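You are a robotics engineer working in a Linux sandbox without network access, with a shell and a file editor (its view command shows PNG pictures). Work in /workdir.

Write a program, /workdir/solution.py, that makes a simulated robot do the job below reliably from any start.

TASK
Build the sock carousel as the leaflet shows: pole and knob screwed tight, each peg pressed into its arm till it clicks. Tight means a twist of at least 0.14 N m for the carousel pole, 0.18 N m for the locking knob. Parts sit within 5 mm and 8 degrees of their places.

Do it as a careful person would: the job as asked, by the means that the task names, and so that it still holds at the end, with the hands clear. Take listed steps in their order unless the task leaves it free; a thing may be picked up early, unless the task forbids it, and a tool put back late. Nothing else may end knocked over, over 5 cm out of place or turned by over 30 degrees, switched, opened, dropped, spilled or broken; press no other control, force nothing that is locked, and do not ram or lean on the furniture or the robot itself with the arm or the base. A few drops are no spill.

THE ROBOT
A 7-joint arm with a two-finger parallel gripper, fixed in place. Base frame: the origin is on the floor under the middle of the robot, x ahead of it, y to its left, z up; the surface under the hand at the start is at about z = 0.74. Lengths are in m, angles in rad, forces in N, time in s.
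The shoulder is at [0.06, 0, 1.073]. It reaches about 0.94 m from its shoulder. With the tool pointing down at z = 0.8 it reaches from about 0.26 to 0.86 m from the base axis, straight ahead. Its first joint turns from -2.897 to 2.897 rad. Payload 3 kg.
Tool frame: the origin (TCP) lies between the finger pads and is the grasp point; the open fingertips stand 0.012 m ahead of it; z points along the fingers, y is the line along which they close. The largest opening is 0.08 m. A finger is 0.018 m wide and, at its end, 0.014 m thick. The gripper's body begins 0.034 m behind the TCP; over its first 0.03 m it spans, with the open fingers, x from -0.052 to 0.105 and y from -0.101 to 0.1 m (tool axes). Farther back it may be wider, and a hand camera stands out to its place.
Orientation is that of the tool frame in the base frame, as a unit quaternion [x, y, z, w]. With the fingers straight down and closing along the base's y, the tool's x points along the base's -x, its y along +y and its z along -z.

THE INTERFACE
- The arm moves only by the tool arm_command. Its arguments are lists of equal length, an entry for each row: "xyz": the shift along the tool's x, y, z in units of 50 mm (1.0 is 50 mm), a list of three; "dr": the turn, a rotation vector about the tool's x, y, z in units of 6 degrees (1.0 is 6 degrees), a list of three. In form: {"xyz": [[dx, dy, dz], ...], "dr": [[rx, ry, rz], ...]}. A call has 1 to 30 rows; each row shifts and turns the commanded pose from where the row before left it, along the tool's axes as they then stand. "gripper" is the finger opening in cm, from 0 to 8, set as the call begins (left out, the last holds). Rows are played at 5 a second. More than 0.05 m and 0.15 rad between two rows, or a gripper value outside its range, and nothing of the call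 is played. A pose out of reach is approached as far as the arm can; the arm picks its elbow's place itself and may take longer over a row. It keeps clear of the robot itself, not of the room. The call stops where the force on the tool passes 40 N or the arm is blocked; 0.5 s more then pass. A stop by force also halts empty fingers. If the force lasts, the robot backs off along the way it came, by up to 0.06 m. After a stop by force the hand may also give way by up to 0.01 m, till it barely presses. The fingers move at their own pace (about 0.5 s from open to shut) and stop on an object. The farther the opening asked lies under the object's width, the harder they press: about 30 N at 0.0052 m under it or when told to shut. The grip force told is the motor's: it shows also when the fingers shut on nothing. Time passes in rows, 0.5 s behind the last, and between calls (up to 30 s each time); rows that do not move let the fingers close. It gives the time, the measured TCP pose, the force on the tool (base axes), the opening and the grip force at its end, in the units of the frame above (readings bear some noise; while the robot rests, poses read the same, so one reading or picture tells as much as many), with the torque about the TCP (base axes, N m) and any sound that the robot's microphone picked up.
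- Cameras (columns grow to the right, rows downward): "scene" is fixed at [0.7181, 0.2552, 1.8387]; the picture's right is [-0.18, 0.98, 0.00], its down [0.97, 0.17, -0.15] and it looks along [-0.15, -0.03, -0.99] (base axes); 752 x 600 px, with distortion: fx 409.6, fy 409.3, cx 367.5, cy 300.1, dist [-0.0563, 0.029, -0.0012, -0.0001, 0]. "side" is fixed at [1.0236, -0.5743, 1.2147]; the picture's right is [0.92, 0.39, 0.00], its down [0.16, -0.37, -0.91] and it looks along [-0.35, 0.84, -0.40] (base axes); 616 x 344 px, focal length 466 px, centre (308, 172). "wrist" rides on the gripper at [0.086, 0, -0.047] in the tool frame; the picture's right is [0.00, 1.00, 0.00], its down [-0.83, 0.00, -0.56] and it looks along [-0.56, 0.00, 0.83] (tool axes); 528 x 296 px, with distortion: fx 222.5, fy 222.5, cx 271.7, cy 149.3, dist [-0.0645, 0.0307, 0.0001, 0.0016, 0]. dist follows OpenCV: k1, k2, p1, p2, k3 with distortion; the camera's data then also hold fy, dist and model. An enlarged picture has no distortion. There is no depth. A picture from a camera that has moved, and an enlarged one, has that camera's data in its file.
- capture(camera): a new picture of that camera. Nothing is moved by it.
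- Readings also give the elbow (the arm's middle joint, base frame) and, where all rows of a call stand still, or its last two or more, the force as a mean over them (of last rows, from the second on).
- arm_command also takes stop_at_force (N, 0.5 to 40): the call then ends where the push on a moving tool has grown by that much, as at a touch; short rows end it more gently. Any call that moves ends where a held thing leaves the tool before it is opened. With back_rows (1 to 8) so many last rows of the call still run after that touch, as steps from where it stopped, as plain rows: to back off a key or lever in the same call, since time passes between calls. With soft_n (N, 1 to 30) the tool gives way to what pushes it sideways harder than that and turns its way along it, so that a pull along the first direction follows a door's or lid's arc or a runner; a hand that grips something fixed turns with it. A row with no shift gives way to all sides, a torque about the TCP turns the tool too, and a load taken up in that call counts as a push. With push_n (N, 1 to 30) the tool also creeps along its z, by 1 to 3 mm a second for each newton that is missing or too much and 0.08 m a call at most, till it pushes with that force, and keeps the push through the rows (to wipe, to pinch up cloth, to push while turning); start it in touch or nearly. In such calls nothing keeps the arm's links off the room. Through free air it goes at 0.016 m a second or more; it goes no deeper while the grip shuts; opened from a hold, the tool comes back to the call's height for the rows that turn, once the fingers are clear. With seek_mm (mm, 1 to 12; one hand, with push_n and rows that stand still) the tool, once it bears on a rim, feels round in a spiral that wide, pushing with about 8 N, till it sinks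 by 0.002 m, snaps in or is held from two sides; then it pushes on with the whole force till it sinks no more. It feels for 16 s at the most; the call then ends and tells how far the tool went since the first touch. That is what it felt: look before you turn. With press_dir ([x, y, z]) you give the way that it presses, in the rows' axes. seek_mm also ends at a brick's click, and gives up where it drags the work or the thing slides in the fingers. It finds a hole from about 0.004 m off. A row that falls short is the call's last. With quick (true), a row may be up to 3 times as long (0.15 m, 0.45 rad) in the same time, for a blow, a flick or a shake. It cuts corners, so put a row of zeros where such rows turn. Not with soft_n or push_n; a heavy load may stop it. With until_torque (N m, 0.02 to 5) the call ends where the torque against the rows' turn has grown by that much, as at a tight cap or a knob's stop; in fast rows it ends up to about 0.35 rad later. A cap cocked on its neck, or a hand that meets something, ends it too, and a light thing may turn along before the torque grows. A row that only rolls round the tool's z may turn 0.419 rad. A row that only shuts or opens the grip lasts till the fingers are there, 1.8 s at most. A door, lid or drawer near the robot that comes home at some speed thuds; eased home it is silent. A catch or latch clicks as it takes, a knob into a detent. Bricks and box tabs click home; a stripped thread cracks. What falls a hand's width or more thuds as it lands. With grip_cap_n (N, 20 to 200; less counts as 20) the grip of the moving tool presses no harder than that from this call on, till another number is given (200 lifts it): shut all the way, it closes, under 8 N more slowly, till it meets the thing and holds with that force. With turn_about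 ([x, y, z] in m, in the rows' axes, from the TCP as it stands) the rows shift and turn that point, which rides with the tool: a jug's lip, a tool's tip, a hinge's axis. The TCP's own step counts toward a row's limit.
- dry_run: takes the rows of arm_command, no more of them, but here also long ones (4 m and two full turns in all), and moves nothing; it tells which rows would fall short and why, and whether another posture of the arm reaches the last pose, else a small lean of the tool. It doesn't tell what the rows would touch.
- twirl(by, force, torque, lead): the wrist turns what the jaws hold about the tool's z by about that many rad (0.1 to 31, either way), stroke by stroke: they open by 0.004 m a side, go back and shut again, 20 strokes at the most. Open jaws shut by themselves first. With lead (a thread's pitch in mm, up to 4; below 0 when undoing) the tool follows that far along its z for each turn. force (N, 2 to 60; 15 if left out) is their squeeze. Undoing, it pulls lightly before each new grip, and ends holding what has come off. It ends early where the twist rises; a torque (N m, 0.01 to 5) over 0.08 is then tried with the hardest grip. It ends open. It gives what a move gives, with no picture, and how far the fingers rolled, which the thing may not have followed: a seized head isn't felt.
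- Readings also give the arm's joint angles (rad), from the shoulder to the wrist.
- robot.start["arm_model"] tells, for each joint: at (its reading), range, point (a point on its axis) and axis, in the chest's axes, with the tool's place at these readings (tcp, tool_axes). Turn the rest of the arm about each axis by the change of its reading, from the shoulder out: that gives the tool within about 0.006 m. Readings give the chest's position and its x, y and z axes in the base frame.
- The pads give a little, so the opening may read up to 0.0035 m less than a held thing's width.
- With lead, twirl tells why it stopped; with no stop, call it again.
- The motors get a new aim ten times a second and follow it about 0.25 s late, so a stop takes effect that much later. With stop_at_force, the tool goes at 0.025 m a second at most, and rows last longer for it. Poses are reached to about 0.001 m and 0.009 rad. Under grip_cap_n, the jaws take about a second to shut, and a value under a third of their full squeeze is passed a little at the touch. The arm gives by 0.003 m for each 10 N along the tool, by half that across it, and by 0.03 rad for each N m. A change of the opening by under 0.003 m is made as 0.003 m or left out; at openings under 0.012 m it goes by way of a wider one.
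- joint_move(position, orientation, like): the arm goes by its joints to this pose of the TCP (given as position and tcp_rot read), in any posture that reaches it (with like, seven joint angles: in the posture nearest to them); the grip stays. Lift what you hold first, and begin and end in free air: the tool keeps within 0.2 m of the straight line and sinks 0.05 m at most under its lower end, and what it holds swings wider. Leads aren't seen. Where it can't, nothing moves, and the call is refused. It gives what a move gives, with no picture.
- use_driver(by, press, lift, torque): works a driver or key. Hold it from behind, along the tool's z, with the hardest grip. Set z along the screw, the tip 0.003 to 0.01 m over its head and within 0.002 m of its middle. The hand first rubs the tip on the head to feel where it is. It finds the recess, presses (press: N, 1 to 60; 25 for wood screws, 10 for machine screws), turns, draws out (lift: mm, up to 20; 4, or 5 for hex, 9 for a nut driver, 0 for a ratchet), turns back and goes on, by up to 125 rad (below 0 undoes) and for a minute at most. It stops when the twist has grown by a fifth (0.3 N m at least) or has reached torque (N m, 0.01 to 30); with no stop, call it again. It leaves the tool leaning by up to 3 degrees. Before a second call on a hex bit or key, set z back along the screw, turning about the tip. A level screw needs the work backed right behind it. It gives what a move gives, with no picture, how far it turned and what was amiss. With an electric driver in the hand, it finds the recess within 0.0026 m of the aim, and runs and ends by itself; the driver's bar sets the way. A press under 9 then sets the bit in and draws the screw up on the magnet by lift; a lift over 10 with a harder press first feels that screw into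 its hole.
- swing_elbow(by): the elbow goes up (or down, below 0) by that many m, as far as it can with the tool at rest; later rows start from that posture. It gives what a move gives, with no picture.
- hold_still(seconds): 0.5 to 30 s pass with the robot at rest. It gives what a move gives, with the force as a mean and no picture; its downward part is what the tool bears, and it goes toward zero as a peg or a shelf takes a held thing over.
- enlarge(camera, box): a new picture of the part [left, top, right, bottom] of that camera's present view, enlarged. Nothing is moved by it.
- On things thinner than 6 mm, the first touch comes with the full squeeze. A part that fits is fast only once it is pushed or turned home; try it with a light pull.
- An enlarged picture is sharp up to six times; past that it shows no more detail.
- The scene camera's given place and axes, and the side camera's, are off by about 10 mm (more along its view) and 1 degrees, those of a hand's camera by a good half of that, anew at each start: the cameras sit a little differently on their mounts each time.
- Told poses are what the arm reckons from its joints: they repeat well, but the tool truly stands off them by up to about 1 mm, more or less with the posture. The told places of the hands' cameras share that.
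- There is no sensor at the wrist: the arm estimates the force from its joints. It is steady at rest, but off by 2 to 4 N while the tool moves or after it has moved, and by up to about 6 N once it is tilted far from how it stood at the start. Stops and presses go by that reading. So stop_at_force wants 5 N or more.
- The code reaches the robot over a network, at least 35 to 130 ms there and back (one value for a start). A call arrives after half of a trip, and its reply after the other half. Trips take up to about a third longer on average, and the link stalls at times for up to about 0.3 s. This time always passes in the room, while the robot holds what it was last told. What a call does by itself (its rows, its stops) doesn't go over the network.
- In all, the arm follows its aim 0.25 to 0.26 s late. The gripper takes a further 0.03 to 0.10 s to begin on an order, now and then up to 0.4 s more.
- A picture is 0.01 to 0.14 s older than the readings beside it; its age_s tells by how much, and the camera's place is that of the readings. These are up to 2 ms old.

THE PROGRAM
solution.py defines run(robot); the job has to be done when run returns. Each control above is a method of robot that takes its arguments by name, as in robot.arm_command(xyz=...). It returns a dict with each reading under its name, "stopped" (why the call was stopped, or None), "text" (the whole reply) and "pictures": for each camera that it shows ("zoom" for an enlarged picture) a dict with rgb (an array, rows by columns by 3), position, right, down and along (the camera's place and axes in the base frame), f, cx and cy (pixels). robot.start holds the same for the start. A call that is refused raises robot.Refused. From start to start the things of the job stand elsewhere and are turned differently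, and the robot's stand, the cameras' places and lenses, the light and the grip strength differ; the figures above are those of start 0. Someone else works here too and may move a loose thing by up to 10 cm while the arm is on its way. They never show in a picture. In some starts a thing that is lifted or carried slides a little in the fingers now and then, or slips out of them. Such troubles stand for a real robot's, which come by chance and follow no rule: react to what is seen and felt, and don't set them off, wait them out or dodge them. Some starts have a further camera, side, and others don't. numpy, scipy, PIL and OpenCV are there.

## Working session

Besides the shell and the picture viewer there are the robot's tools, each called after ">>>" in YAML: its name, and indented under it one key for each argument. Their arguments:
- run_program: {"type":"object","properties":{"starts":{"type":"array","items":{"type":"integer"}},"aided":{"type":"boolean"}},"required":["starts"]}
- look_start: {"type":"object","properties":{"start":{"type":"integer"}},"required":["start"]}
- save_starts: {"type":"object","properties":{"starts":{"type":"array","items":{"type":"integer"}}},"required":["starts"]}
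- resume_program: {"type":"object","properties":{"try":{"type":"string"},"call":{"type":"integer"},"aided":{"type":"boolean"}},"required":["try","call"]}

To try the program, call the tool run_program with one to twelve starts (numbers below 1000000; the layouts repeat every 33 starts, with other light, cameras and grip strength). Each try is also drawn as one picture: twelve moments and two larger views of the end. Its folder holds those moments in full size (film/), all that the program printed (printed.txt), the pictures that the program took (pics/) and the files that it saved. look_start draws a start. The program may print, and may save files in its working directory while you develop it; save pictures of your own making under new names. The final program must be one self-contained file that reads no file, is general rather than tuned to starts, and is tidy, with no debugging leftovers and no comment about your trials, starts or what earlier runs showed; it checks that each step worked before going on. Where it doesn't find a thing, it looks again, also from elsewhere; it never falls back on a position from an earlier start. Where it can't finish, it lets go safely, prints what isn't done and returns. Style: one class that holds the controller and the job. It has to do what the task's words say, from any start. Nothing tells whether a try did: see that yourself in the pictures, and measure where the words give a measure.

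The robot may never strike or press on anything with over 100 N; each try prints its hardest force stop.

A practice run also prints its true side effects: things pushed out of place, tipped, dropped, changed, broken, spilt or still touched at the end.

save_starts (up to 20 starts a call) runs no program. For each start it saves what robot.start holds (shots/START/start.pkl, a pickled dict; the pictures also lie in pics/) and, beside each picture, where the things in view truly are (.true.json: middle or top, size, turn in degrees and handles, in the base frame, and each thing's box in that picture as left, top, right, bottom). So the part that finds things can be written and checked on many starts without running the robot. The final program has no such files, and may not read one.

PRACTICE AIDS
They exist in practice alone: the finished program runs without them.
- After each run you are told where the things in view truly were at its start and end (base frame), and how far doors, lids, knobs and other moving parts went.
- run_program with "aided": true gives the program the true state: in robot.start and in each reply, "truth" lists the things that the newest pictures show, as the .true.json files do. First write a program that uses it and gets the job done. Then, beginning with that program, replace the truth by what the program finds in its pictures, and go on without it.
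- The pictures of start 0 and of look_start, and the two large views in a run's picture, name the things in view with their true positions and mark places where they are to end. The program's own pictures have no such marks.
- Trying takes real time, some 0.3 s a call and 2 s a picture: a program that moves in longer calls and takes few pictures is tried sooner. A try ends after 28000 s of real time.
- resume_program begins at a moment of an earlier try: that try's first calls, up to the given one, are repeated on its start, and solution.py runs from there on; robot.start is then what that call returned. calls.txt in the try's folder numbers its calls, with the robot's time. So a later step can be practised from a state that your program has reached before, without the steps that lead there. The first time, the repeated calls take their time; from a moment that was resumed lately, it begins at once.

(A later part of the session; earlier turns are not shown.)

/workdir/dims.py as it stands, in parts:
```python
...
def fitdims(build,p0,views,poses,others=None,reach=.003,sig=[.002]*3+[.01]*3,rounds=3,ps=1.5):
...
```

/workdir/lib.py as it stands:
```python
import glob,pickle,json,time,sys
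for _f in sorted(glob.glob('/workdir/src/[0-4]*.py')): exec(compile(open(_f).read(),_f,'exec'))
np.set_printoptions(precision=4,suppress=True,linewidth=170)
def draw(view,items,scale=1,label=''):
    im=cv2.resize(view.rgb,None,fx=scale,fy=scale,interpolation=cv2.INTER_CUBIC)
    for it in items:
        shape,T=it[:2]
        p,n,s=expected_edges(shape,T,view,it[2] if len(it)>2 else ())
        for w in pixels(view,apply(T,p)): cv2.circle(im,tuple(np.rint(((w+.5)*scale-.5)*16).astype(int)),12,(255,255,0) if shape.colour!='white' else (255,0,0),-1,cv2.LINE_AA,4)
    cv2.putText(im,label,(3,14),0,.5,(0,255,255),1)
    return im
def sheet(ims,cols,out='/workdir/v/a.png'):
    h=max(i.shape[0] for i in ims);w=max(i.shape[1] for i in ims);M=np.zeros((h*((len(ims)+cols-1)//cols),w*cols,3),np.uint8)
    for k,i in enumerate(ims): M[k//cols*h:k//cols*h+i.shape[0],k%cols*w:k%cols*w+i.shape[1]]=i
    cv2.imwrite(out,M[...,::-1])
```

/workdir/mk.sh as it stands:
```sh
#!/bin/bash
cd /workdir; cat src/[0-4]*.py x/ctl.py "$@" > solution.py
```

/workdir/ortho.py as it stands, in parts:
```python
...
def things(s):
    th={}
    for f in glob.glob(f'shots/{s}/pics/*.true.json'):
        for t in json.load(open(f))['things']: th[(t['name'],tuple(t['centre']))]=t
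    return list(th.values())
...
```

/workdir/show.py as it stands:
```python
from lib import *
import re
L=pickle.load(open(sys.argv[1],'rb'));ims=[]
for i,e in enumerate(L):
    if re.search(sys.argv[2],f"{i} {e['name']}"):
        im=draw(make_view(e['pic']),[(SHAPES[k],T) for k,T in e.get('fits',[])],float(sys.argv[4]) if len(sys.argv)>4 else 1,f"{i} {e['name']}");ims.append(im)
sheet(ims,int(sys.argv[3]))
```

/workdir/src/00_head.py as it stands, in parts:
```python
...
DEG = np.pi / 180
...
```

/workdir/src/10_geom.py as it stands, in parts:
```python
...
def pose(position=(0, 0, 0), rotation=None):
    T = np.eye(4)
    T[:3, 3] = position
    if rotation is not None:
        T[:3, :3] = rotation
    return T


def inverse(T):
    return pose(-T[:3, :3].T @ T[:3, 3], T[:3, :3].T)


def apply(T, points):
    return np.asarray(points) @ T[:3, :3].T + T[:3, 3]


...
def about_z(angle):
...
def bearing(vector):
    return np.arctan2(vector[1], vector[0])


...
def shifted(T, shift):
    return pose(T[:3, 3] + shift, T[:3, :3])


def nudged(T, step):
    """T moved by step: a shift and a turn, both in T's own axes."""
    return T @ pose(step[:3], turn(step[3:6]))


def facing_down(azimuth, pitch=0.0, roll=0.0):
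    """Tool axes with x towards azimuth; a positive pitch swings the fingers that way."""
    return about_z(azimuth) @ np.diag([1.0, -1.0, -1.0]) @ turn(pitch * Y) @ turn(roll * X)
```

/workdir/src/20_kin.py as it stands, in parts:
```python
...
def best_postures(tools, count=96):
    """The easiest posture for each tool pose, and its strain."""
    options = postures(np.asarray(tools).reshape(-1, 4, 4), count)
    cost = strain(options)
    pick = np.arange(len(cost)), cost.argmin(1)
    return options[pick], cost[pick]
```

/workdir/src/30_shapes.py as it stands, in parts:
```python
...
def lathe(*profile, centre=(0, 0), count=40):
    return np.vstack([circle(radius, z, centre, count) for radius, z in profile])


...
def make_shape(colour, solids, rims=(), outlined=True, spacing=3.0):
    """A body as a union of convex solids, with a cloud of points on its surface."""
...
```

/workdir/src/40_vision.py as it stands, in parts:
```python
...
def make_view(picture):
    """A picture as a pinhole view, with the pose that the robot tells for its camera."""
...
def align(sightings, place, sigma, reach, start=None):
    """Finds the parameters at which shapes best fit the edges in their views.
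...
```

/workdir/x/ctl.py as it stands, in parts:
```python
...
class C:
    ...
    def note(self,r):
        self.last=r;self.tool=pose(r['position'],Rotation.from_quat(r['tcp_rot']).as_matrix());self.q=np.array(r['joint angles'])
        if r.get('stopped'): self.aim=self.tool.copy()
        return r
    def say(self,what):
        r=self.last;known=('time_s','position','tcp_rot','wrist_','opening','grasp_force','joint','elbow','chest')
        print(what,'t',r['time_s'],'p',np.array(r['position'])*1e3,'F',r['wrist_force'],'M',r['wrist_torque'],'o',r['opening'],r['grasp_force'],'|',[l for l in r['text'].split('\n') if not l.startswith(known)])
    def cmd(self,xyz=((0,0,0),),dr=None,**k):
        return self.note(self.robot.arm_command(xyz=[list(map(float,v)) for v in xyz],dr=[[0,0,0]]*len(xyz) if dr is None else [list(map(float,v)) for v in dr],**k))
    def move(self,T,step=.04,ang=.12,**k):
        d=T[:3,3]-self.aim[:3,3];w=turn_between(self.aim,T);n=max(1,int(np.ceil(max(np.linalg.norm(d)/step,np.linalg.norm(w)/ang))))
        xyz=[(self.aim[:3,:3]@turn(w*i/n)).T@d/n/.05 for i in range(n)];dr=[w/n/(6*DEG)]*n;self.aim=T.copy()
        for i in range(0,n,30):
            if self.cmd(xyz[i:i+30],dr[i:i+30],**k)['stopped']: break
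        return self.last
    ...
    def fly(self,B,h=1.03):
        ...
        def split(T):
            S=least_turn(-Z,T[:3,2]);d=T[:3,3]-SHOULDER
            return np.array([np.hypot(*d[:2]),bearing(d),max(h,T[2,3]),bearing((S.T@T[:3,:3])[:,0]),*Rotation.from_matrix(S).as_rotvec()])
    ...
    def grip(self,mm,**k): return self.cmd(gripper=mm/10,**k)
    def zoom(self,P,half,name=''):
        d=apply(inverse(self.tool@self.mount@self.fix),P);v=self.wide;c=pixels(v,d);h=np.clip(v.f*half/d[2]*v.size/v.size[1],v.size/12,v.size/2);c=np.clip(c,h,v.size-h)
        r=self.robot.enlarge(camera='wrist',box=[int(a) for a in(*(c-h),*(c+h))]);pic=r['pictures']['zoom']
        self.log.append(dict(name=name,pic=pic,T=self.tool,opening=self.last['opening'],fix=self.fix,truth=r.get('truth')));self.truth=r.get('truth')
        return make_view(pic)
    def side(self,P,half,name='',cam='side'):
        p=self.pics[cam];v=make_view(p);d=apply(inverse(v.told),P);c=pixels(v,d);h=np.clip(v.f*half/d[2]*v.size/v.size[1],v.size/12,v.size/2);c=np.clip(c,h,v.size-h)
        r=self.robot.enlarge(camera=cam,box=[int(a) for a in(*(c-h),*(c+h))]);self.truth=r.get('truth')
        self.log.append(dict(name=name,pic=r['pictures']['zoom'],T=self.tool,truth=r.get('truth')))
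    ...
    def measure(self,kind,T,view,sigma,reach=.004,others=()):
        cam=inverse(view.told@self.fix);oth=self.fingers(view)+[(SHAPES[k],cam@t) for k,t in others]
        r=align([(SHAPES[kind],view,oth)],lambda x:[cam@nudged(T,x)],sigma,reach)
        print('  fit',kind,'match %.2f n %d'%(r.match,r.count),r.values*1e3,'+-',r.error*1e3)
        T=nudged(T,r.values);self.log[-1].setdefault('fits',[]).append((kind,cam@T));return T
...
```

```bash
cd /workdir; grep -v -e '  fit' -e '^grip' runs/012_start16/printed.txt | cut -c1-330; python show.py runs/012_start16/log.pkl 'hover| in' 4 0.8
```

```text
[0.1838 0.7567 0.0323 1.2077 0.1026] [1.7893 1.8181 1.6742 1.8468 1.329 ]
  fly q [1.124 0.562 0.106 1.943 0.342 0.553 1.71 ] want [1.1808 0.5611 0.049  1.9401 0.4012 0.5655 1.6742] err [0.2441 0.4559 0.0646]
  fly q [ 0.719  0.051  0.15   2.438 -0.426  0.524 -1.916] want [ 0.7067  0.0492  0.162   2.4372 -0.4208  0.5284 -1.9219] err [ 0.183   0.5224 -0.4749]
rel [20.3602 -0.3981 26.1587] [ 0.019  -0.0725 -0.0313]
pre [19.6584 -0.2037 24.2588]
touch t 226.2 p [399.7 385.5 931.6] F [-2.5, 1.0, 2.1] M [-0.2, -0.05, -0.13] o 0.007 30.5 | ["stopped in row 4: the force on the tool changed by as much as was asked; the commanded pose now lies on the row's line, as far along as the tool got"]
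[20.0507 -0.7743 20.6045]
seek t 231.5 p [399.1 382.9 909.6] F [0.7, 0.8, 2.3] M [-0.17, 0.18, 0.05] o 0.007 31.0 | ['mean force: [-1.19, 0.49, 5.37]', 'the tool went since the first touch: [-0.0003, -0.0029, -0.022]', 'stopped in row 3: it sank and bears again, or is held from two sides; the commanded pose is now the measured one']
[20.4889  1.7982 -1.0805]
spin t 235.4 p [433.2 432.2 911.3] F [-2.8, -1.2, 1.4] M [-0.06, -0.16, -0.12] o 0.007 31.1 | []
-34.0 [([0.422, 0.462, 0.9], 110.0, 6)]
37.61796845063086
[0.1954 0.7893 0.0471 1.1847 0.1464] [ 1.7893  1.8181  1.6455 -3.4466  1.2139]
  fly q [1.133 0.452 0.143 2.136 0.4   0.464 1.695] want [1.1845 0.4529 0.0944 2.1363 0.4316 0.4689 1.6742] err [0.6441 1.0559 2.0646]
  fly q [ 0.794  0.037  0.066  2.452 -0.415  0.51  -1.953] want [ 0.69    0.0363  0.1716  2.4521 -0.4278  0.5106 -1.9506] err [ 0.7028 -0.6026 -0.072 ]
rel [19.3253  1.6602 26.9362] [-0.2844 -0.3476 -0.5   ]
pre [19.4156  0.9904 24.0387]
touch t 259.8 p [400.9 382.1 933.3] F [-1.2, -0.2, 3.2] M [-0.16, 0.1, -0.04] o 0.007 30.4 | ["stopped in row 4: the force on the tool changed by as much as was asked; the commanded pose now lies on the row's line, as far along as the tool got"]
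[19.1026  0.4898 20.1398]
seek t 264.7 p [400.2 383.  910.7] F [0.3, 0.5, 0.9] M [-0.37, 0.12, -0.09] o 0.007 30.8 | ['mean force: [-1.33, -0.37, 5.01]', 'the tool went since the first touch: [-0.0006, 0.0011, -0.0224]', 'stopped in row 3: it sank and bears again, or is held from two sides; the commanded pose is now the measured one']
[19.507  -0.4237 -1.913 ]
spin t 268.6 p [432.8 430.5 912.7] F [-1.8, 0.2, 1.4] M [-0.23, 0.05, -0.11] o 0.007 30.6 | []
-106.0 [([0.422, 0.462, 0.901], 110.0, 5), ([0.514, 0.435, 0.901], 38.0, 5)]
37.81261680647196
[0.2162 0.8061 0.0732 0.6746 0.2118] [ 1.7893 -3.4178  1.5879 -3.4178  1.0701]
  fly q [1.185 0.353 0.154 2.318 0.483 0.377 1.67 ] want [1.2433 0.3514 0.0984 2.3123 0.5191 0.3883 1.6455] err [-0.1559 -0.8441 -0.7354]
  fly q [ 0.909  0.042 -0.045  2.45  -0.415  0.504 -1.958] want [ 1.1353  0.043  -0.2692  2.4513 -0.3902  0.5038 -1.9794] err [-0.0326 -0.0458  0.079 ]
rel [19.3548 -0.1732 27.1227] [ 0.1013  0.0221 -0.1937]
pre [20.6638 -0.1965 24.2227]
touch t 294.2 p [398.5 382.9 909.6] F [-1.0, 0.7, 3.5] M [-0.25, 0.08, -0.06] o 0.007 31.2 | ["stopped in row 8: the force on the tool changed by as much as was asked; the commanded pose now lies on the row's line, as far along as the tool got"]
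[19.9638 -0.2785 -1.5772]
spin t 298.1 p [432.5 430.8 911.5] F [-2.1, -0.1, 0.9] M [-0.23, -0.11, -0.1] o 0.007 30.4 | []
-178.0 [([0.421, 0.462, 0.902], 110.0, 5), ([0.515, 0.435, 0.9], 38.0, 6), ([0.518, 0.338, 0.902], -34.0, 5)]
37.85764467838921
[0.2413 0.4973 0.1158 0.3903 0.3029] [ 1.7893 -3.3891  1.5304 -3.3891  0.9262]
  fly q [1.299 0.26  0.122 2.47  0.628 0.312 1.609] want [1.3138 0.2602 0.1078 2.4662 0.623  0.317  1.6167] err [-0.0559 -0.6441 -0.2354]
  fly q [ 1.072  0.044 -0.206  2.45  -0.394  0.506 -1.967] want [ 0.6858  0.0419  0.1773  2.4469 -0.4251  0.5137 -1.9506] err [-0.4169 -0.5186 -1.2578]
rel [18.4985  0.5441 24.8193] [-0.0889 -0.1704 -0.3821]
pre [20.0819 -0.9554 23.4613]
touch t 323.6 p [398.2 383.7 908.6] F [-0.2, 0.8, 2.2] M [-0.27, 0.27, 0.04] o 0.0 24.3 | []
[19.9578 -1.0272 -4.5384]
spin t 327.5 p [433.6 432.8 910.3] F [-2.3, -0.3, 1.5] M [-0.24, 0.02, -0.15] o 0.0 24.2 | []
122.0 [([0.503, 0.447, 0.902], 50.0, 5), ([0.526, 0.354, 0.901], -22.0, 5), ([0.444, 0.302, 0.902], -94.0, 5)]
49.80996912549111
[0.2497 0.2687 0.1909 0.2048 0.4139] [ 1.7893 -3.3891  1.7605 -3.3891  0.7536]
  fly q [-0.532 -0.36   2.1    2.524  0.658  0.525  1.794] want [ 2.563   0.3214 -1.0006  2.5335  0.5842  0.5031  1.8468] err [ 0.3213  0.8787 -1.1   ]
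  fly q [ 0.286  0.084  0.539  2.361 -0.07   0.709 -2.496] want [ 0.9996  0.0701 -0.1704  2.3623  0.0098  0.7096 -2.5548] err [ 0.7209  0.0706 -1.3687]
rel [20.5333  0.9859 26.0453] [-0.0928 -0.1915 -0.486 ]
pre [18.6377  0.1481 24.0941]
touch t 353.3 p [403.9 373.3 930.6] F [-1.8, 0.2, 0.9] M [-0.15, 0.06, -0.09] o 0.007 30.8 | ["stopped in row 4: the force on the tool changed by as much as was asked; the commanded pose now lies on the row's line, as far along as the tool got"]
[18.866  -0.0889 19.7524]
seek t 373.7 p [402.2 372.2 908.5] F [-1.0, -0.1, 8.1] M [-0.05, -0.25, -0.06] o 0.007 30.9 | ['mean force: [-2.21, -0.55, 5.49]', 'the tool went since the first touch: [-0.0017, -0.0002, -0.0008]']
[20.5594  1.0103 -1.976 ]
123.0 [([0.37, 0.363, 0.902], -165.0, 4), ([0.502, 0.447, 0.902], 51.0, 4), ([0.526, 0.353, 0.902], -21.0, 4), ([0.445, 0.302, 0.902], -93.0, 4)]
50.704019599188555
```

```bash
cd /workdir; sed -n '44,52p' runs/012_start16/printed.txt | cut -c1-250; grep -n . runs/012_start16/calls.txt | sed -n '138,160p' | tr '\n' ';'
```

```text
touch t 294.2 p [398.5 382.9 909.6] F [-1.0, 0.7, 3.5] M [-0.25, 0.08, -0.06] o 0.007 31.2 | ["stopped in row 8: the force on the tool changed by as much as was asked; the commanded pose now lies on the row's line, as far along as the tool got"]
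[19.9638 -0.2785 -1.5772]
spin t 298.1 p [432.5 430.8 911.5] F [-2.1, -0.1, 0.9] M [-0.23, -0.11, -0.1] o 0.007 30.4 | []
-178.0 [([0.421, 0.462, 0.902], 110.0, 5), ([0.515, 0.435, 0.9], 38.0, 6), ([0.518, 0.338, 0.902], -34.0, 5)]
  fit hub match 0.93 n 385 [-0.15   -0.149   0.1969 -0.0214  0.6707  1.0551] +- [0.0701 0.0693 0.1909 1.915  1.9408 2.5304]
37.85764467838921
[0.2413 0.4973 0.1158 0.3903 0.3029] [ 1.7893 -3.3891  1.5304 -3.3891  0.9262]
  fly q [1.299 0.26  0.122 2.47  0.628 0.312 1.609] want [1.3138 0.2602 0.1078 2.4662 0.623  0.317  1.6167] err [-0.0559 -0.6441 -0.2354]
  fit arm match 0.95 n 123 [ 1.1836  0.7715  0.3561 -0.0173 -0.8124 -3.687 ] +- [0.4563 0.1995 0.4471 1.9984 1.9218 2.4878]
138:138 300.3 s enlarge;139:139 300.4 s enlarge;140:140 301.3 s arm_command;141:141 307.3 s arm_command;142:142 307.4 s enlarge;143:143 308.5 s arm_command;144:144 310.4 s arm_command;145:145 311.4 s arm_command;146:146 318.0 s arm_command;147:147 320.3 s arm_command;148:148 320.4 s enlarge;149:149 321.4 s arm_command;150:150 323.6 s arm_command;151:151 324.4 s arm_command;152:152 327.5 s arm_command;153:153 328.5 s arm_command;154:154 329.6 s arm_command;155:155 329.7 s enlarge;156:156 329.8 s enlarge;157:157 330.7 s arm_command;158:158 337.2 s arm_command;159:159 337.3 s enlarge;160:160 338.9 s arm_command;
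```

View /workdir/v/a.png

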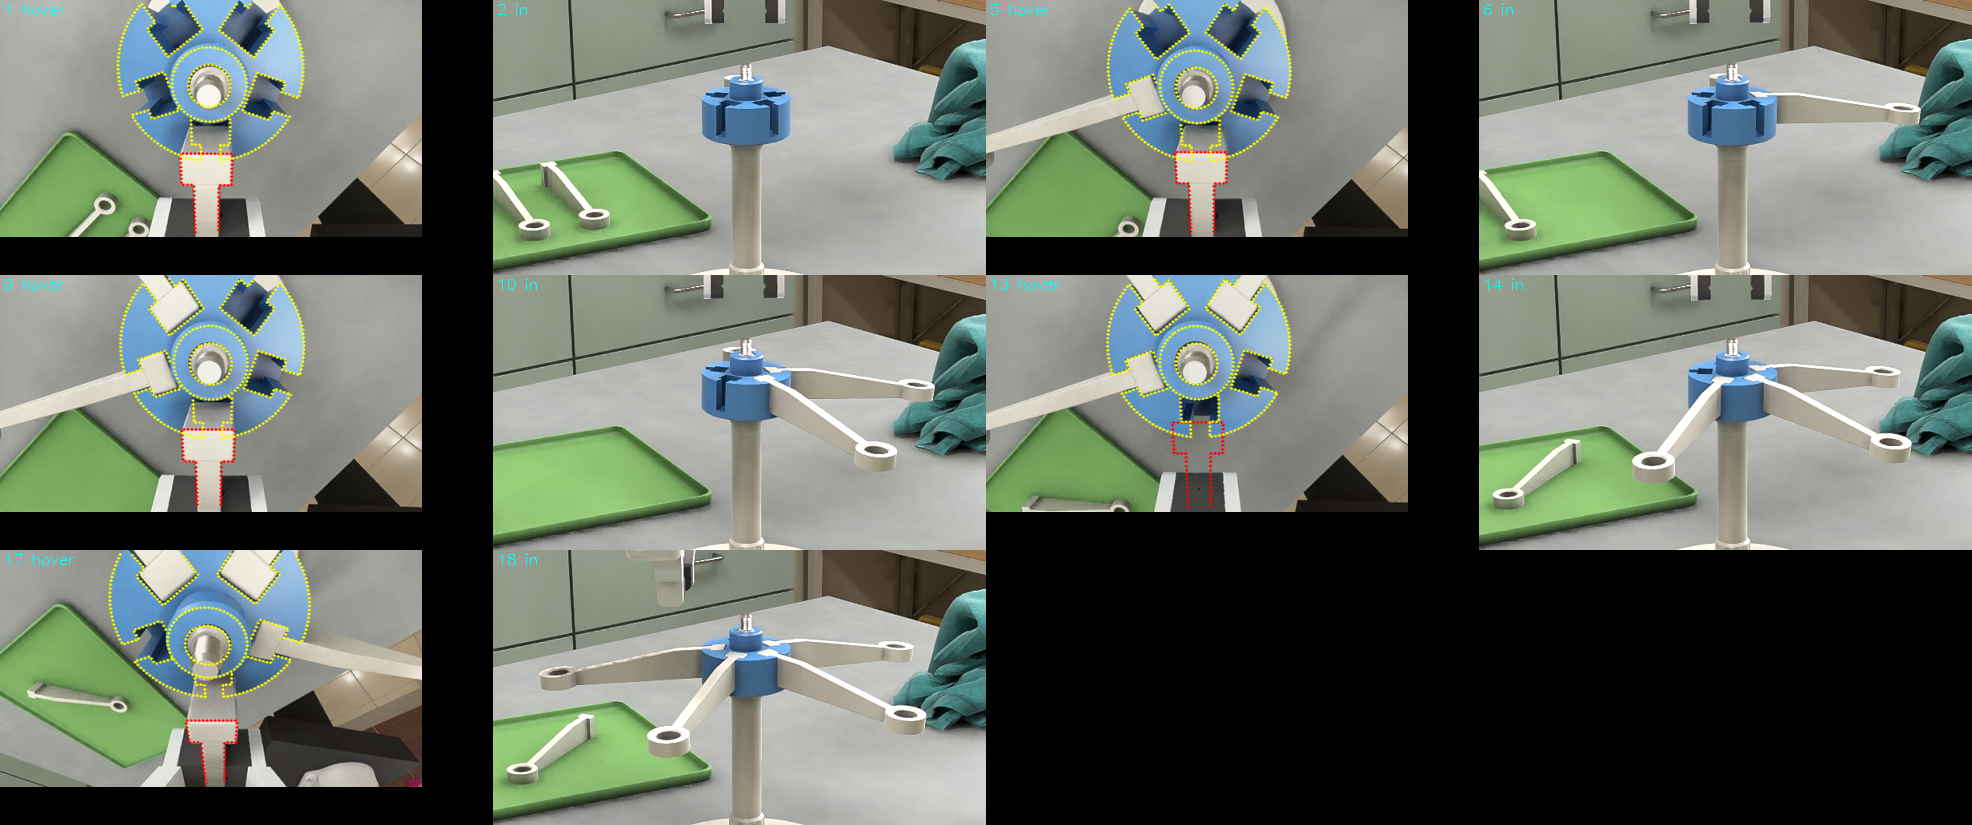

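```bash
cd /workdir; sed -n '53,57p' runs/012_start16/printed.txt | cut -c1-300; ls runs/012_start16; sed -n '144,148p' runs/012_start16/calls.txt
```

```text
grip t 311.4 p [120.5 509.8 759. ] F [-1.4, 0.0, 1.5] M [-0.08, 0.12, 0.05] o 0.0 24.3 | ['mean force: [-1.42, 0.02, 1.51]']
  fly q [ 1.072  0.044 -0.206  2.45  -0.394  0.506 -1.967] want [ 0.6858  0.0419  0.1773  2.4469 -0.4251  0.5137 -1.9506] err [-0.4169 -0.5186 -1.2578]
  fit arm match 0.10 n 61 [-2.1966 -0.0211 -1.0456  0.0453 -3.303  -0.0611] +- [0.4822 0.2672 0.8953 2.9846 9.9002 2.9683]
  fit hub match 0.89 n 314 [ 0.1136 -0.2431 -0.0662 -0.1046  0.4819  2.5018] +- [0.0732 0.0721 0.1487 1.8914 1.9192 2.6929]
rel [18.4985  0.5441 24.8193] [-0.0889 -0.1704 -0.3821]
calls.txt
film
film.png
log.pkl
pics
printed.txt
solution.py
144 310.4 s arm_command
145 311.4 s arm_command
146 318.0 s arm_command
147 320.3 s arm_command
148 320.4 s enlarge
```

```bash
cd /workdir; tail -1 runs/012_start16/calls.txt; cat > x/e9.py <<'E'
def job(c):
    c.pics=pickle.load(open('/workdir/shots/16/start.pkl','rb'))['pictures'];c.fix=nudged(np.eye(4),[0.0033,0.0052,0.0073,-0.0071,-0.0036,-0.0025])
    F=np.array([.4494,.384,.74]);hub=pose(F+.1513*Z,about_z(123*DEG));az=bearing(F)+np.pi
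    def st(w):
        t=c.last['truth'];g=lambda n:[a for a in t if n in a['name']][0]
        c.say(w);print('    ',[(n,g(n)['yaw'],g(n)['tilt'],g(n)['centre']) for n in('knob','hub','pole','foot')],[(a['centre'][2],a['tilt']) for a in t if 'carousel arm' in a['name']])
    arm=pose([.21,.552,.744],about_z(-95*DEG))@pose([-.083,0,0]);g=pose([.05,0,.0145],facing_down(np.pi,30*DEG))
    gs=[pose([.05,0,.0145],facing_down(np.pi,p*DEG)) for p in(0,-15,15,-25,25)]
    q,cost=best_postures([arm@g for g in gs],200);print(cost,q[:,6]);g=gs[np.argmin(cost+[0,.1,.1,.2,.2])]
    c.grip(30);c.fly(shifted(arm@g@pose([-.03,0,0]),.09*Z),1.0)
    arm=c.measure('arm',arm,c.zoom(apply(arm,[.083,0,.01]),.08,'arm'),[.003,.003,.0005,.002,.002,.02])
    c.move(shifted(arm@g,.03*Z));c.move(arm@g,stop_at_force=10);c.grip(0);c.say('grip');held=inverse(c.tool)@arm
    slot=hub@pose([0,0,.005]);c.fly(shifted(slot@inverse(held),.027*Z),1.0)
    v=c.zoom(apply(slot,[.012,0,.027]),.04,'hover')
    A=c.measure('arm',c.tool@held,v,[.001,.0003,.001,.003,.01,.003],reach=.002,others=[('pole',pose(F+.03*Z))]);held=inverse(c.tool)@A
    H=c.measure('hub',hub,v,[.002,.002,.0005,.002,.002,.04],others=[('arm',A),('pole',pose(F+.03*Z))]);slot=H@inverse(hub)@slot;hub=H
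    c.move(shifted(slot,.0245*Z)@inverse(held));print('pre',apply(inverse(slot)@c.tool@held,[.02,0,0])*1e3)
    c.move(shifted(c.aim,-.028*Z),step=.004,stop_at_force=7);c.say('touch');print(apply(inverse(slot)@c.tool@held,[.02,0,0])*1e3)
    if apply(inverse(slot)@c.tool@held,[.02,0,0])[2]>.004:
        c.cmd([(0,0,0)]*3,push_n=6,seek_mm=2,press_dir=(-c.tool[2,:3]).tolist());c.aim=c.tool.copy();c.say('seek');print(apply(inverse(slot)@c.tool@held,[.02,0,0])*1e3)
    c.grip(55);c.move(shifted(c.aim,.06*Z))
    knob=pose([.705,.187,.744]);G=pose([0,0,.019],facing_down(bearing(knob[:3,3])+np.pi))
    c.fly(shifted(knob@G,.08*Z),1.02);knob=c.measure('knob',knob,c.zoom(knob[:3,3]+.015*Z,.045,'knob'),[.003,.003,.0005,.002,.002,1e-4])
    c.move(shifted(knob@G,.03*Z));c.move(knob@G,stop_at_force=10);c.grip(0);c.say('grip');held=inverse(c.tool)@knob
    c.fly(pose(F+(.202+.019+.005)*Z,facing_down(az-60*DEG)),1.02)
    v=c.zoom(c.tool[:3,3]-.035*Z,.06,'knobhover');K=c.measure('knob',c.tool@held,v,[.001,.001,.001,.01,.01,1e-4]);held=inverse(c.tool)@K;print(held)
    hub=c.measure('hub',hub,v,[.002,.002,.0005,.002,.002,.04],others=[('knob',K)]);print(hub[:3,3])
    c.move(shifted(c.aim,(hub[:3,3]-K[:3,3])*(1,1,0)));c.move(shifted(c.aim,-.035*Z),step=.004,stop_at_force=7);c.side(F+.12*Z,.13,'knobon');st('touch');print(((c.tool@held)[:3,3]-hub[:3,3])*1e3)
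    c.side(F+.18*Z,.04,'knobon');c.side(F+.12*Z,.13,'knobon')
    for i in range(6):
        c.note(c.robot.twirl(by=6.0,force=10,torque=.07,lead=1.25));c.aim=c.tool.copy();st('twirl');c.side(F+.12*Z,.13,'knob')
        if 'twist' in c.last['text'] or 'torque' in str(c.last['stopped']): break
    c.side(F+.18*Z,.04,'knobon')
E
./mk.sh x/e9.py
```

```text
172 376.5 s enlarge
```

>>> resume_program:
  try: "012_start16"
  call: 172
  aided: true

```text
start 16: the program ran to its end; ended at 638 s after 38 calls; force stops 0; side effects: none; picture: runs/013_start16/film.png
truly, at the start (base frame, m): weighted carousel foot middle [0.45, 0.385, 0.761], turned 40.0 degrees; slotted hub middle [0.736, 0.283, 0.764], turned 16.0 degrees; carousel arm middle [0.104, 0.447, 0.755], turned -45.0 degrees; carousel arm middle [0.143, 0.487, 0.755], turned -45.0 degrees; carousel arm middle [0.183, 0.526, 0.755], turned -45.0 degrees; carousel arm middle [0.223, 0.566, 0.755], turned -45.0 degrees; carousel arm middle [0.262, 0.605, 0.755], turned -45.0 degrees; carousel pole middle [0.806, 0.201, 0.83], turned -44.0 degrees; locking knob middle [0.705, 0.187, 0.76], turned -147.0 degrees; swivel peg middle [0.542, 0.17, 0.777], turned -44.0 degrees; swivel peg middle [0.578, 0.136, 0.777], turned -44.0 degrees; swivel peg middle [0.789, 0.119, 0.759], turned 48.0 degrees; swivel peg middle [0.789, 0.066, 0.749], turned -30.0 degrees; swivel peg middle [0.672, 0.079, 0.752], turned 81.0 degrees; green arm tray middle [0.183, 0.526, 0.746], turned -45.0 degrees
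truly, at the end (base frame, m): weighted carousel foot middle [0.45, 0.384, 0.761], turned 40.0 degrees; slotted hub middle [0.45, 0.384, 0.91], turned 124.0 degrees; carousel arm middle [0.371, 0.361, 0.903], turned -163.0 degrees; carousel arm middle [0.404, 0.452, 0.903], turned 124.0 degrees; carousel arm middle [0.5, 0.449, 0.903], turned 53.0 degrees; carousel arm middle [0.527, 0.356, 0.903], turned -20.0 degrees; carousel arm middle [0.448, 0.302, 0.903], turned -91.0 degrees; carousel pole middle [0.45, 0.384, 0.856], turned -17.0 degrees; locking knob middle [0.45, 0.384, 0.933], turned -85.0 degrees; swivel peg middle [0.542, 0.17, 0.777], turned -44.0 degrees; swivel peg middle [0.578, 0.136, 0.777], turned -44.0 degrees; swivel peg middle [0.789, 0.119, 0.759], turned 48.0 degrees; swivel peg middle [0.789, 0.066, 0.749], turned -30.0 degrees; swivel peg middle [0.672, 0.079, 0.752], turned 81.0 degrees; green arm tray middle [0.183, 0.526, 0.746], turned -45.0 degrees; green peg tray middle [0.686, 0.177, 0.767], turned -44.0 degrees
761])] [(0.902, 4), (0.902, 4), (0.902, 4), (0.902, 4), (0.902, 4)]
[ 0.1449 -0.4781 33.4988]
twirl t 448.3 p [450.3 384.3 942.1] F [-1.4, 0.3, 0.5] M [-0.21, -0.02, -0.06] o 0.0577 0.1 | ['mean force: [-1.38, 0.25, 0.56]', 'fingers rolled: 6.004', 'strokes: 3']
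     [('knob', -165.0, 0, [0.45, 0.384, 0.939]), ('hub', 124.0, 0, [0.45, 0.384, 0.91]), ('pole', -17.0, 0, [0.45, 0.384, 0.856]), ('foot', 40.0, 0, [0.45, 0.384, 0.761])] [(0.902, 4), (0.902, 4), (0.902, 4), (0.902, 4), (0.902, 4)]
twirl t 478.5 p [449.1 384.1 940.9] F [0.3, -0.7, 1.2] M [-0.06, 0.23, -0.02] o 0.0577 0.0 | ['mean force: [0.31, -0.73, 1.15]', 'fingers rolled: 6.004', 'strokes: 3']
     [('knob', -149.0, 0, [0.45, 0.384, 0.938]), ('hub', 124.0, 0, [0.45, 0.384, 0.91]), ('pole', -17.0, 0, [0.45, 0.384, 0.856]), ('foot', 40.0, 0, [0.45, 0.384, 0.761])] [(0.902, 4), (0.902, 4), (0.902, 4), (0.902, 4), (0.902, 4)]
twirl t 511.0 p [449.6 383.8 940.1] F [-2.8, -1.4, 1.3] M [0.1, 0.0, -0.06] o 0.0577 0.0 | ['mean force: [-2.67, -1.38, 1.22]', 'fingers rolled: 6.004', 'strokes: 3']
     [('knob', -133.0, 0, [0.45, 0.384, 0.937]), ('hub', 124.0, 0, [0.45, 0.384, 0.91]), ('pole', -17.0, 0, [0.45, 0.384, 0.856]), ('foot', 40.0, 0, [0.45, 0.384, 0.761])] [(0.902, 4), (0.902, 4), (0.902, 4), (0.902, 4), (0.902, 4)]
twirl t 543.5 p [449.1 383.9 939.5] F [-1.0, -0.8, 0.9] M [-0.07, 0.18, 0.01] o 0.0577 0.0 | ['mean force: [-0.78, -0.86, 0.86]', 'fingers rolled: 6.004', 'strokes: 3']
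     [('knob', -117.0, 0, [0.45, 0.384, 0.936]), ('hub', 124.0, 0, [0.45, 0.384, 0.91]), ('pole', -17.0, 0, [0.45, 0.384, 0.856]), ('foot', 40.0, 0, [0.45, 0.384, 0.761])] [(0.902, 4), (0.902, 4), (0.902, 4), (0.902, 4), (0.902, 4)]
twirl t 574.9 p [449.6 384.  939. ] F [0.1, -0.7, 1.5] M [0.01, -0.01, -0.09] o 0.0577 0.0 | ['mean force: [0.08, -0.65, 1.46]', 'fingers rolled: 6.004', 'strokes: 4']
     [('knob', -101.0, 0, [0.45, 0.384, 0.935]), ('hub', 124.0, 0, [0.45, 0.384, 0.91]), ('pole', -17.0, 0, [0.45, 0.384, 0.856]), ('foot', 40.0, 0, [0.45, 0.384, 0.761])] [(0.902, 4), (0.902, 4), (0.902, 4), (0.902, 4), (0.902, 4)]
twirl t 638.2 p [449.6 384.1 938.4] F [0.0, -0.3, 2.1] M [-0.23, 0.14, 0.01] o 0.0577 0.1 | ['mean force: [-0.36, -0.29, 1.76]', 'fingers rolled: 6.004', 'strokes: 8']
     [('knob', -85.0, 0, [0.45, 0.384, 0.933]), ('hub', 124.0, 0, [0.45, 0.384, 0.91]), ('pole', -17.0, 0, [0.45, 0.384, 0.856]), ('foot', 40.0, 0, [0.45, 0.384, 0.761])] [(0.903, 3), (0.903, 3), (0.903, 3), (0.903, 3), (0.903, 3)]
```

```bash
cd /workdir; head -24 runs/013_start16/printed.txt | cut -c1-300|tail -18; python show.py runs/013_start16/log.pkl 'knobhover|knobon|^2 ' 3; tail -1 runs/013_start16/calls.txt
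```

```text
  fit hub match 0.91 n 293 [-0.7873 -0.0905  0.6254 -0.1221  0.0978 -7.665 ] +- [0.086  0.0675 0.1176 1.8414 1.8708 3.42  ]
pre [21.0197  0.0115 24.6336]
touch t 393.4 p [422.1 427.6 930.2] F [-1.9, -0.7, 3.4] M [-0.1, 0.02, 0.02] o 0.007 31.2 | ["stopped in row 3: the force on the tool changed by as much as was asked; the commanded pose now lies on the row's line, as far along as the tool got"]
[21.0576 -0.4867 21.2336]
seek t 399.5 p [421.6 425.7 908.1] F [-1.0, -1.2, 3.1] M [-0.01, -0.03, 0.08] o 0.007 30.7 | ['mean force: [-1.33, -1.51, 5.77]', 'the tool went since the first touch: [-0.0001, -0.0021, -0.022]', 'stopped in row 3: it sank and bears again, or is held from two sides; the commanded pose is now the me
[19.6029  0.6653 -0.5321]
  fly q [ 0.253  0.661  0.031  1.721 -0.028  0.761  0.044] want [ 0.2632  0.6619  0.0213  1.72   -0.019   0.7598  0.0344] err [-0.5 -0.1 -0.5]
  fit knob match 0.41 n 111 [ 0.1913  1.4617  0.1538  0.0909 -0.0545 -0.    ] +- [0.2548 0.2189 0.4817 1.9842 1.9972 0.1   ]
grip t 410.6 p [704.7 188.6 763. ] F [-1.0, -1.4, 2.4] M [-0.02, -0.11, -0.08] o 0.0374 31.1 | ['mean force: [-1.08, -1.47, 2.47]']
  fly q [ 0.593  0.131  0.19   2.197 -0.037  0.812  1.145] want [ 0.7067  0.1295  0.0727  2.1957 -0.0129  0.8168  1.1276] err [-0.4  0.6 -0.4]
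  fit knob match 0.59 n 69 [-1.5376 -0.2902  0.4414 -1.3608  0.6986 -0.    ] +- [0.4746 0.253  0.6442 9.5364 9.6779 0.1   ]
[[-0.9672 -0.2538  0.001   0.0011]
 [-0.2538  0.9672  0.0013 -0.0002]
 [-0.0013  0.001  -1.      0.0184]
 [ 0.      0.      0.      1.    ]]
  fit hub match 0.93 n 90 [ 1.8995  0.3902 -0.2352 -0.0165  0.0428 13.3397] +- [ 0.2376  0.2091  0.3759  1.9922  1.9935 11.1251]
[0.4486 0.3848 0.8917]
touch t 417.6 p [449.7 384.1 943.6] F [-1.4, -0.1, 2.5] M [-0.22, 0.12, 0.17] o 0.0378 31.9 | ["stopped in row 7: the force on the tool changed by as much as was asked; the commanded pose now lies on the row's line, as far along as the tool got"]
210 638.4 s enlarge
```

View /workdir/v/a.png

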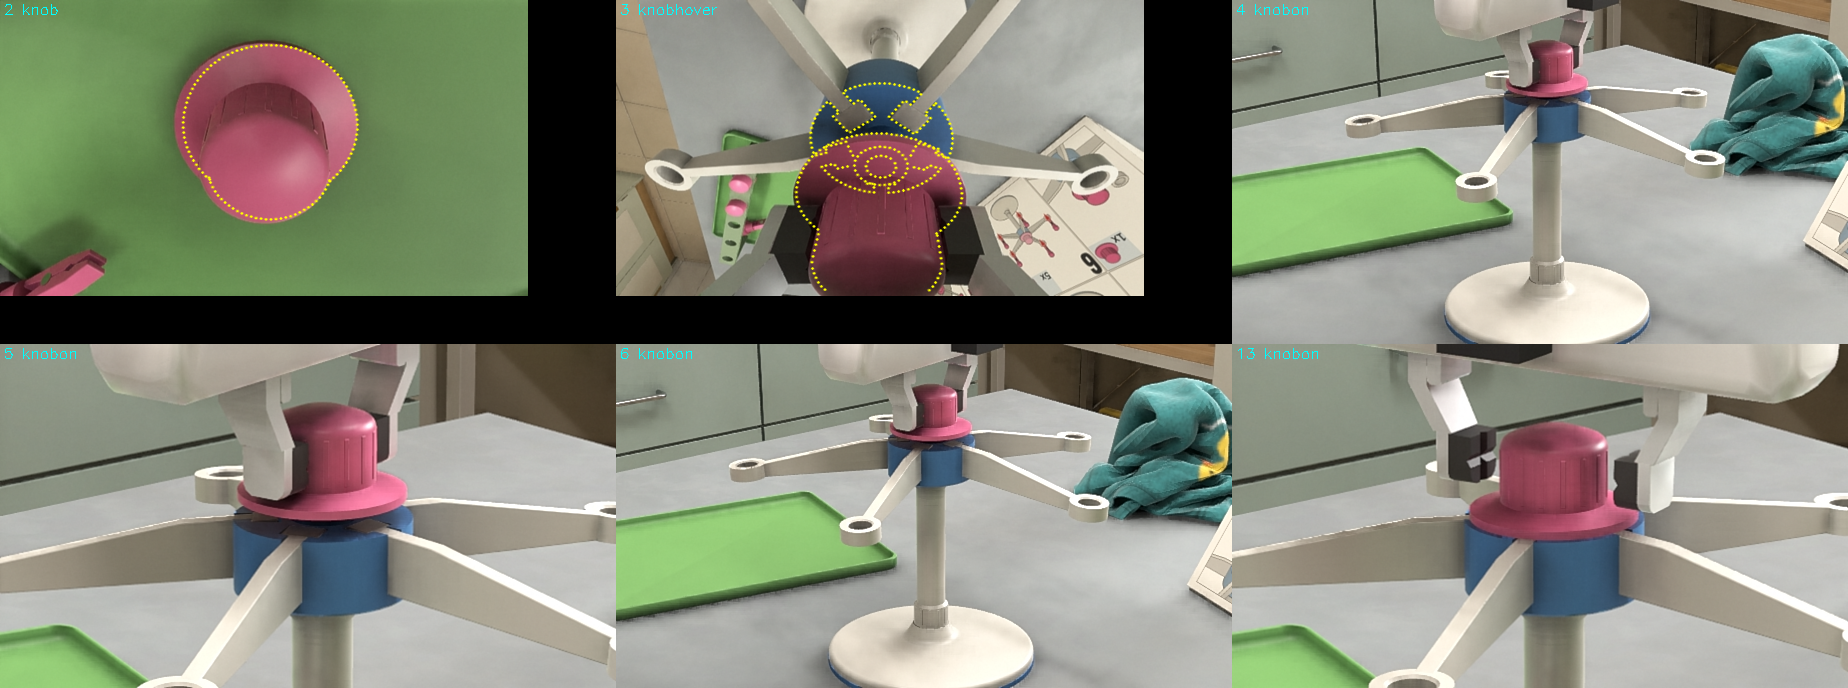

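```bash
cd /workdir; cat > t.py <<'E'
from ortho import *
import collections
for s in range(20):
    d={}
    for t in things(s): d.setdefault(t['name'].split()[-1] if 'tray' not in t['name'] else t['name'][6:9],set()).add(tuple(int(round(x*1000)) for x in t['size']))
    print(s,' '.join(f"{k}{sorted(v)}" for k,v in sorted(d.items())).replace(' ',''))
E
python t.py; cat dims.py
```

```text
0 arm[(136,26,22),(220,300,12)]foot[(160,160,42)]hub[(64,64,40)]knob[(58,58,32)]peg[(22,22,60)]pole[(32,32,172)]
1 arm[(136,26,22),(220,300,12)]foot[(160,160,42)]hub[(64,64,40)]knob[(58,58,32)]peg[(22,22,60)]pole[(32,32,172)]
2 arm[(136,26,22),(220,300,12)]foot[(160,160,42)]hub[(64,64,40)]knob[(58,58,32)]peg[(22,22,60)]pole[(32,32,172)]
3 arm[(136,26,22)]foot[(160,160,42)]hub[(64,64,40)]knob[(58,58,32)]peg[(22,22,60),(250,300,54)]pole[(32,32,172)]
4 arm[(136,26,22),(220,300,12)]foot[(160,160,42)]hub[(64,64,40)]knob[(58,58,32)]peg[(22,22,60)]pole[(32,32,172)]
5 arm[(136,26,22)]foot[(160,160,42)]hub[(64,64,40)]knob[(58,58,32)]peg[(22,22,60),(250,300,54)]pole[(32,32,172)]
6 arm[(136,26,22)]foot[(160,160,42)]hub[(64,64,40)]knob[(58,58,32)]peg[(22,22,60),(250,300,54)]pole[(32,32,172)]
7 arm[(136,26,22),(220,300,12)]foot[(160,160,42)]hub[(64,64,40)]knob[(58,58,32)]peg[(22,22,60)]pole[(32,32,172)]
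8 arm[(136,26,22)]foot[(160,160,42)]hub[(64,64,40)]knob[(58,58,32)]peg[(22,22,60)]pole[(32,32,172)]
9 arm[(136,26,22),(220,300,12)]foot[(160,160,42)]hub[(64,64,40)]knob[(58,58,32)]peg[(22,22,60)]pole[(32,32,172)]
10 arm[(136,26,22),(220,300,12)]foot[(160,160,42)]hub[(64,64,40)]knob[(58,58,32)]peg[(22,22,60)]pole[(32,32,172)]
11 arm[(136,26,22),(220,300,12)]foot[(160,160,42)]hub[(64,64,40)]knob[(58,58,32)]peg[(22,22,60)]pole[(32,32,172)]
12 arm[(136,26,22),(220,300,12)]foot[(160,160,42)]hub[(64,64,40)]knob[(58,58,32)]peg[(22,22,60)]pole[(32,32,172)]
13 arm[(136,26,22),(220,300,12)]foot[(160,160,42)]hub[(64,64,40)]knob[(58,58,32)]peg[(22,22,60)]pole[(32,32,172)]
14 arm[(136,26,22),(220,300,12)]foot[(160,160,42)]hub[(64,64,40)]knob[(58,58,32)]peg[(22,22,60)]pole[(32,32,172)]
15 arm[(136,26,22)]foot[(160,160,42)]hub[(64,64,40)]knob[(58,58,32)]peg[(22,22,60)]pole[(32,32,172)]
16 arm[(136,26,22),(220,300,12)]foot[(160,160,42)]hub[(64,64,40)]knob[(58,58,32)]peg[(22,22,60)]pole[(32,32,172)]
17 arm[(136,26,22)]foot[(160,160,42)]hub[(64,64,40)]knob[(58,58,32)]peg[(22,22,60),(250,300,54)]pole[(32,32,172)]
18 arm[(136,26,22),(220,300,12)]foot[(160,160,42)]hub[(64,64,40)]knob[(58,58,32)]peg[(22,22,60),(250,300,54)]pole[(32,32,172)]
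19 arm[(136,26,22),(220,300,12)]foot[(160,160,42)]hub[(64,64,40)]knob[(58,58,32)]peg[(22,22,60)]pole[(32,32,172)]
from lib import *
from scipy.optimize import least_squares
def fitdims(build,p0,views,poses,others=None,reach=.003,sig=[.002]*3+[.01]*3,rounds=3,ps=1.5):
    names=list(p0);p=np.array([p0[k] for k in names],float);pinit=p.copy();poses=list(poses);others=others or [()]*len(views)
    for it in range(rounds):
        sh=build(**dict(zip(names,p)));var=[build(**dict(zip(names,p+.1*e))) for e in np.eye(len(p))]
        H=np.eye(len(p))/ps**2;g=(pinit-p)/ps**2;ms=[]
        for i,v in enumerate(views):
            r=align([(sh,v,others[i])],lambda x:[nudged(poses[i],x)],sig,reach if it==0 else .0005);T=poses[i]=nudged(poses[i],r.values);ms.append(r.match)
            pts,n,s=expected_edges(sh,T,v,others[i],3);w=pixels(v,apply(T,pts))
            if not len(pts): continue
            sc=v.f/T[2,3]*MM
            st,sl=edge_profiles(v,w,n,s,sh.colour,int(2*sc)+4);wd=[1,.5,.3,.3,.3][it]*sc;off,f=nearest_edges(st,sl,np.zeros(len(w)),wd*1.5)
            J=[]
            for s2 in var:
                p2,n2,_=expected_edges(s2,T,v,(),.5);w2=pixels(v,apply(T,p2));k=cKDTree(w2).query(w)[1];J.append(np.clip(((w2[k]-w)*n).sum(1)/.1,-2*sc,2*sc))
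            Jp=np.stack([((pixels(v,apply(nudged(T,e*1e-5),pts))-w)*n).sum(1)/1e-5*sg for e,sg in zip(np.eye(6),sig)],1);J=np.array(J).T
            W=f/(1+(off/wd)**2)**2*.3;A=np.linalg.inv(Jp.T@(W[:,None]*Jp)+np.eye(6));B=J.T@(W[:,None]*Jp)
            H+=J.T@(W[:,None]*J)-B@A@B.T;g+=J.T@(W*off)-B@A@(Jp.T@(W*off))
        p=p+np.linalg.solve(H,g)
    print(np.round(ms,2));print({k:f'{a:.2f}+-{e:.2f}' for k,a,e in zip(names,p,np.sqrt(np.diag(np.linalg.inv(H))))})
    return build(**dict(zip(names,p))),poses
```

```bash
cd /workdir; cat > t.py <<'E'
from dims import *
L=pickle.load(open('runs/013_start16/log.pkl','rb'))
def build(rf,hf,rg,hg,r2,h2,r3,h3,h): return make_shape('pink',[lathe((rf,0),(rf,hf)),lathe((rg,hf),(rg,hg),(r2,h2),(r3,h3),(1,h))])
p0=dict(rf=30,hf=3,rg=19,hg=25.5,r2=17.2,h2=28,r3=9,h3=31,h=32)
vs=[make_view(L[i]['pic']) for i in(2,)];ps=[L[2]['fits'][0][1]]
sh,ps=fitdims(build,p0,vs,ps,sig=[.003,.003,.0002,.001,.001,.001])
ims=[draw(vs[0],[(sh,ps[0])],1.8)]
for i in (5,13):
    v=make_view(L[i]['pic']);T=inverse(v.told)@pose([.4497,.384,.9245 if i==5 else .9175]);H=inverse(v.told)@pose([.4497,.384,.8913],about_z(124*DEG))
    hs=make_shape('blue',[lathe((32,0),(32,27))])
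    r=align([(hs,v,())],lambda x:[nudged(H,x)],[.02,.02,.02,.001,.001,.001],.03);print(r.values,r.match);H=nudged(H,r.values);T=H@pose([0,0,.033 if i==5 else .027])
    ims.append(draw(v,[(sh,T),(hs,H)],1.6))
sheet(ims,2)
E
python t.py
```

```text
[1.]
{'rf': '30.76+-0.20', 'hf': '1.23+-0.71', 'rg': '19.14+-0.41', 'hg': '25.41+-0.75', 'r2': '17.21+-0.90', 'h2': '27.87+-1.09', 'r3': '9.04+-1.34', 'h3': '31.04+-1.34', 'h': '32.04+-1.34'}
[-0.0005  0.0062 -0.0051  0.      0.     -0.    ] 0.2830188679245283
[-0.008  -0.0002  0.0068 -0.     -0.      0.    ] 0.40186915887850466
```

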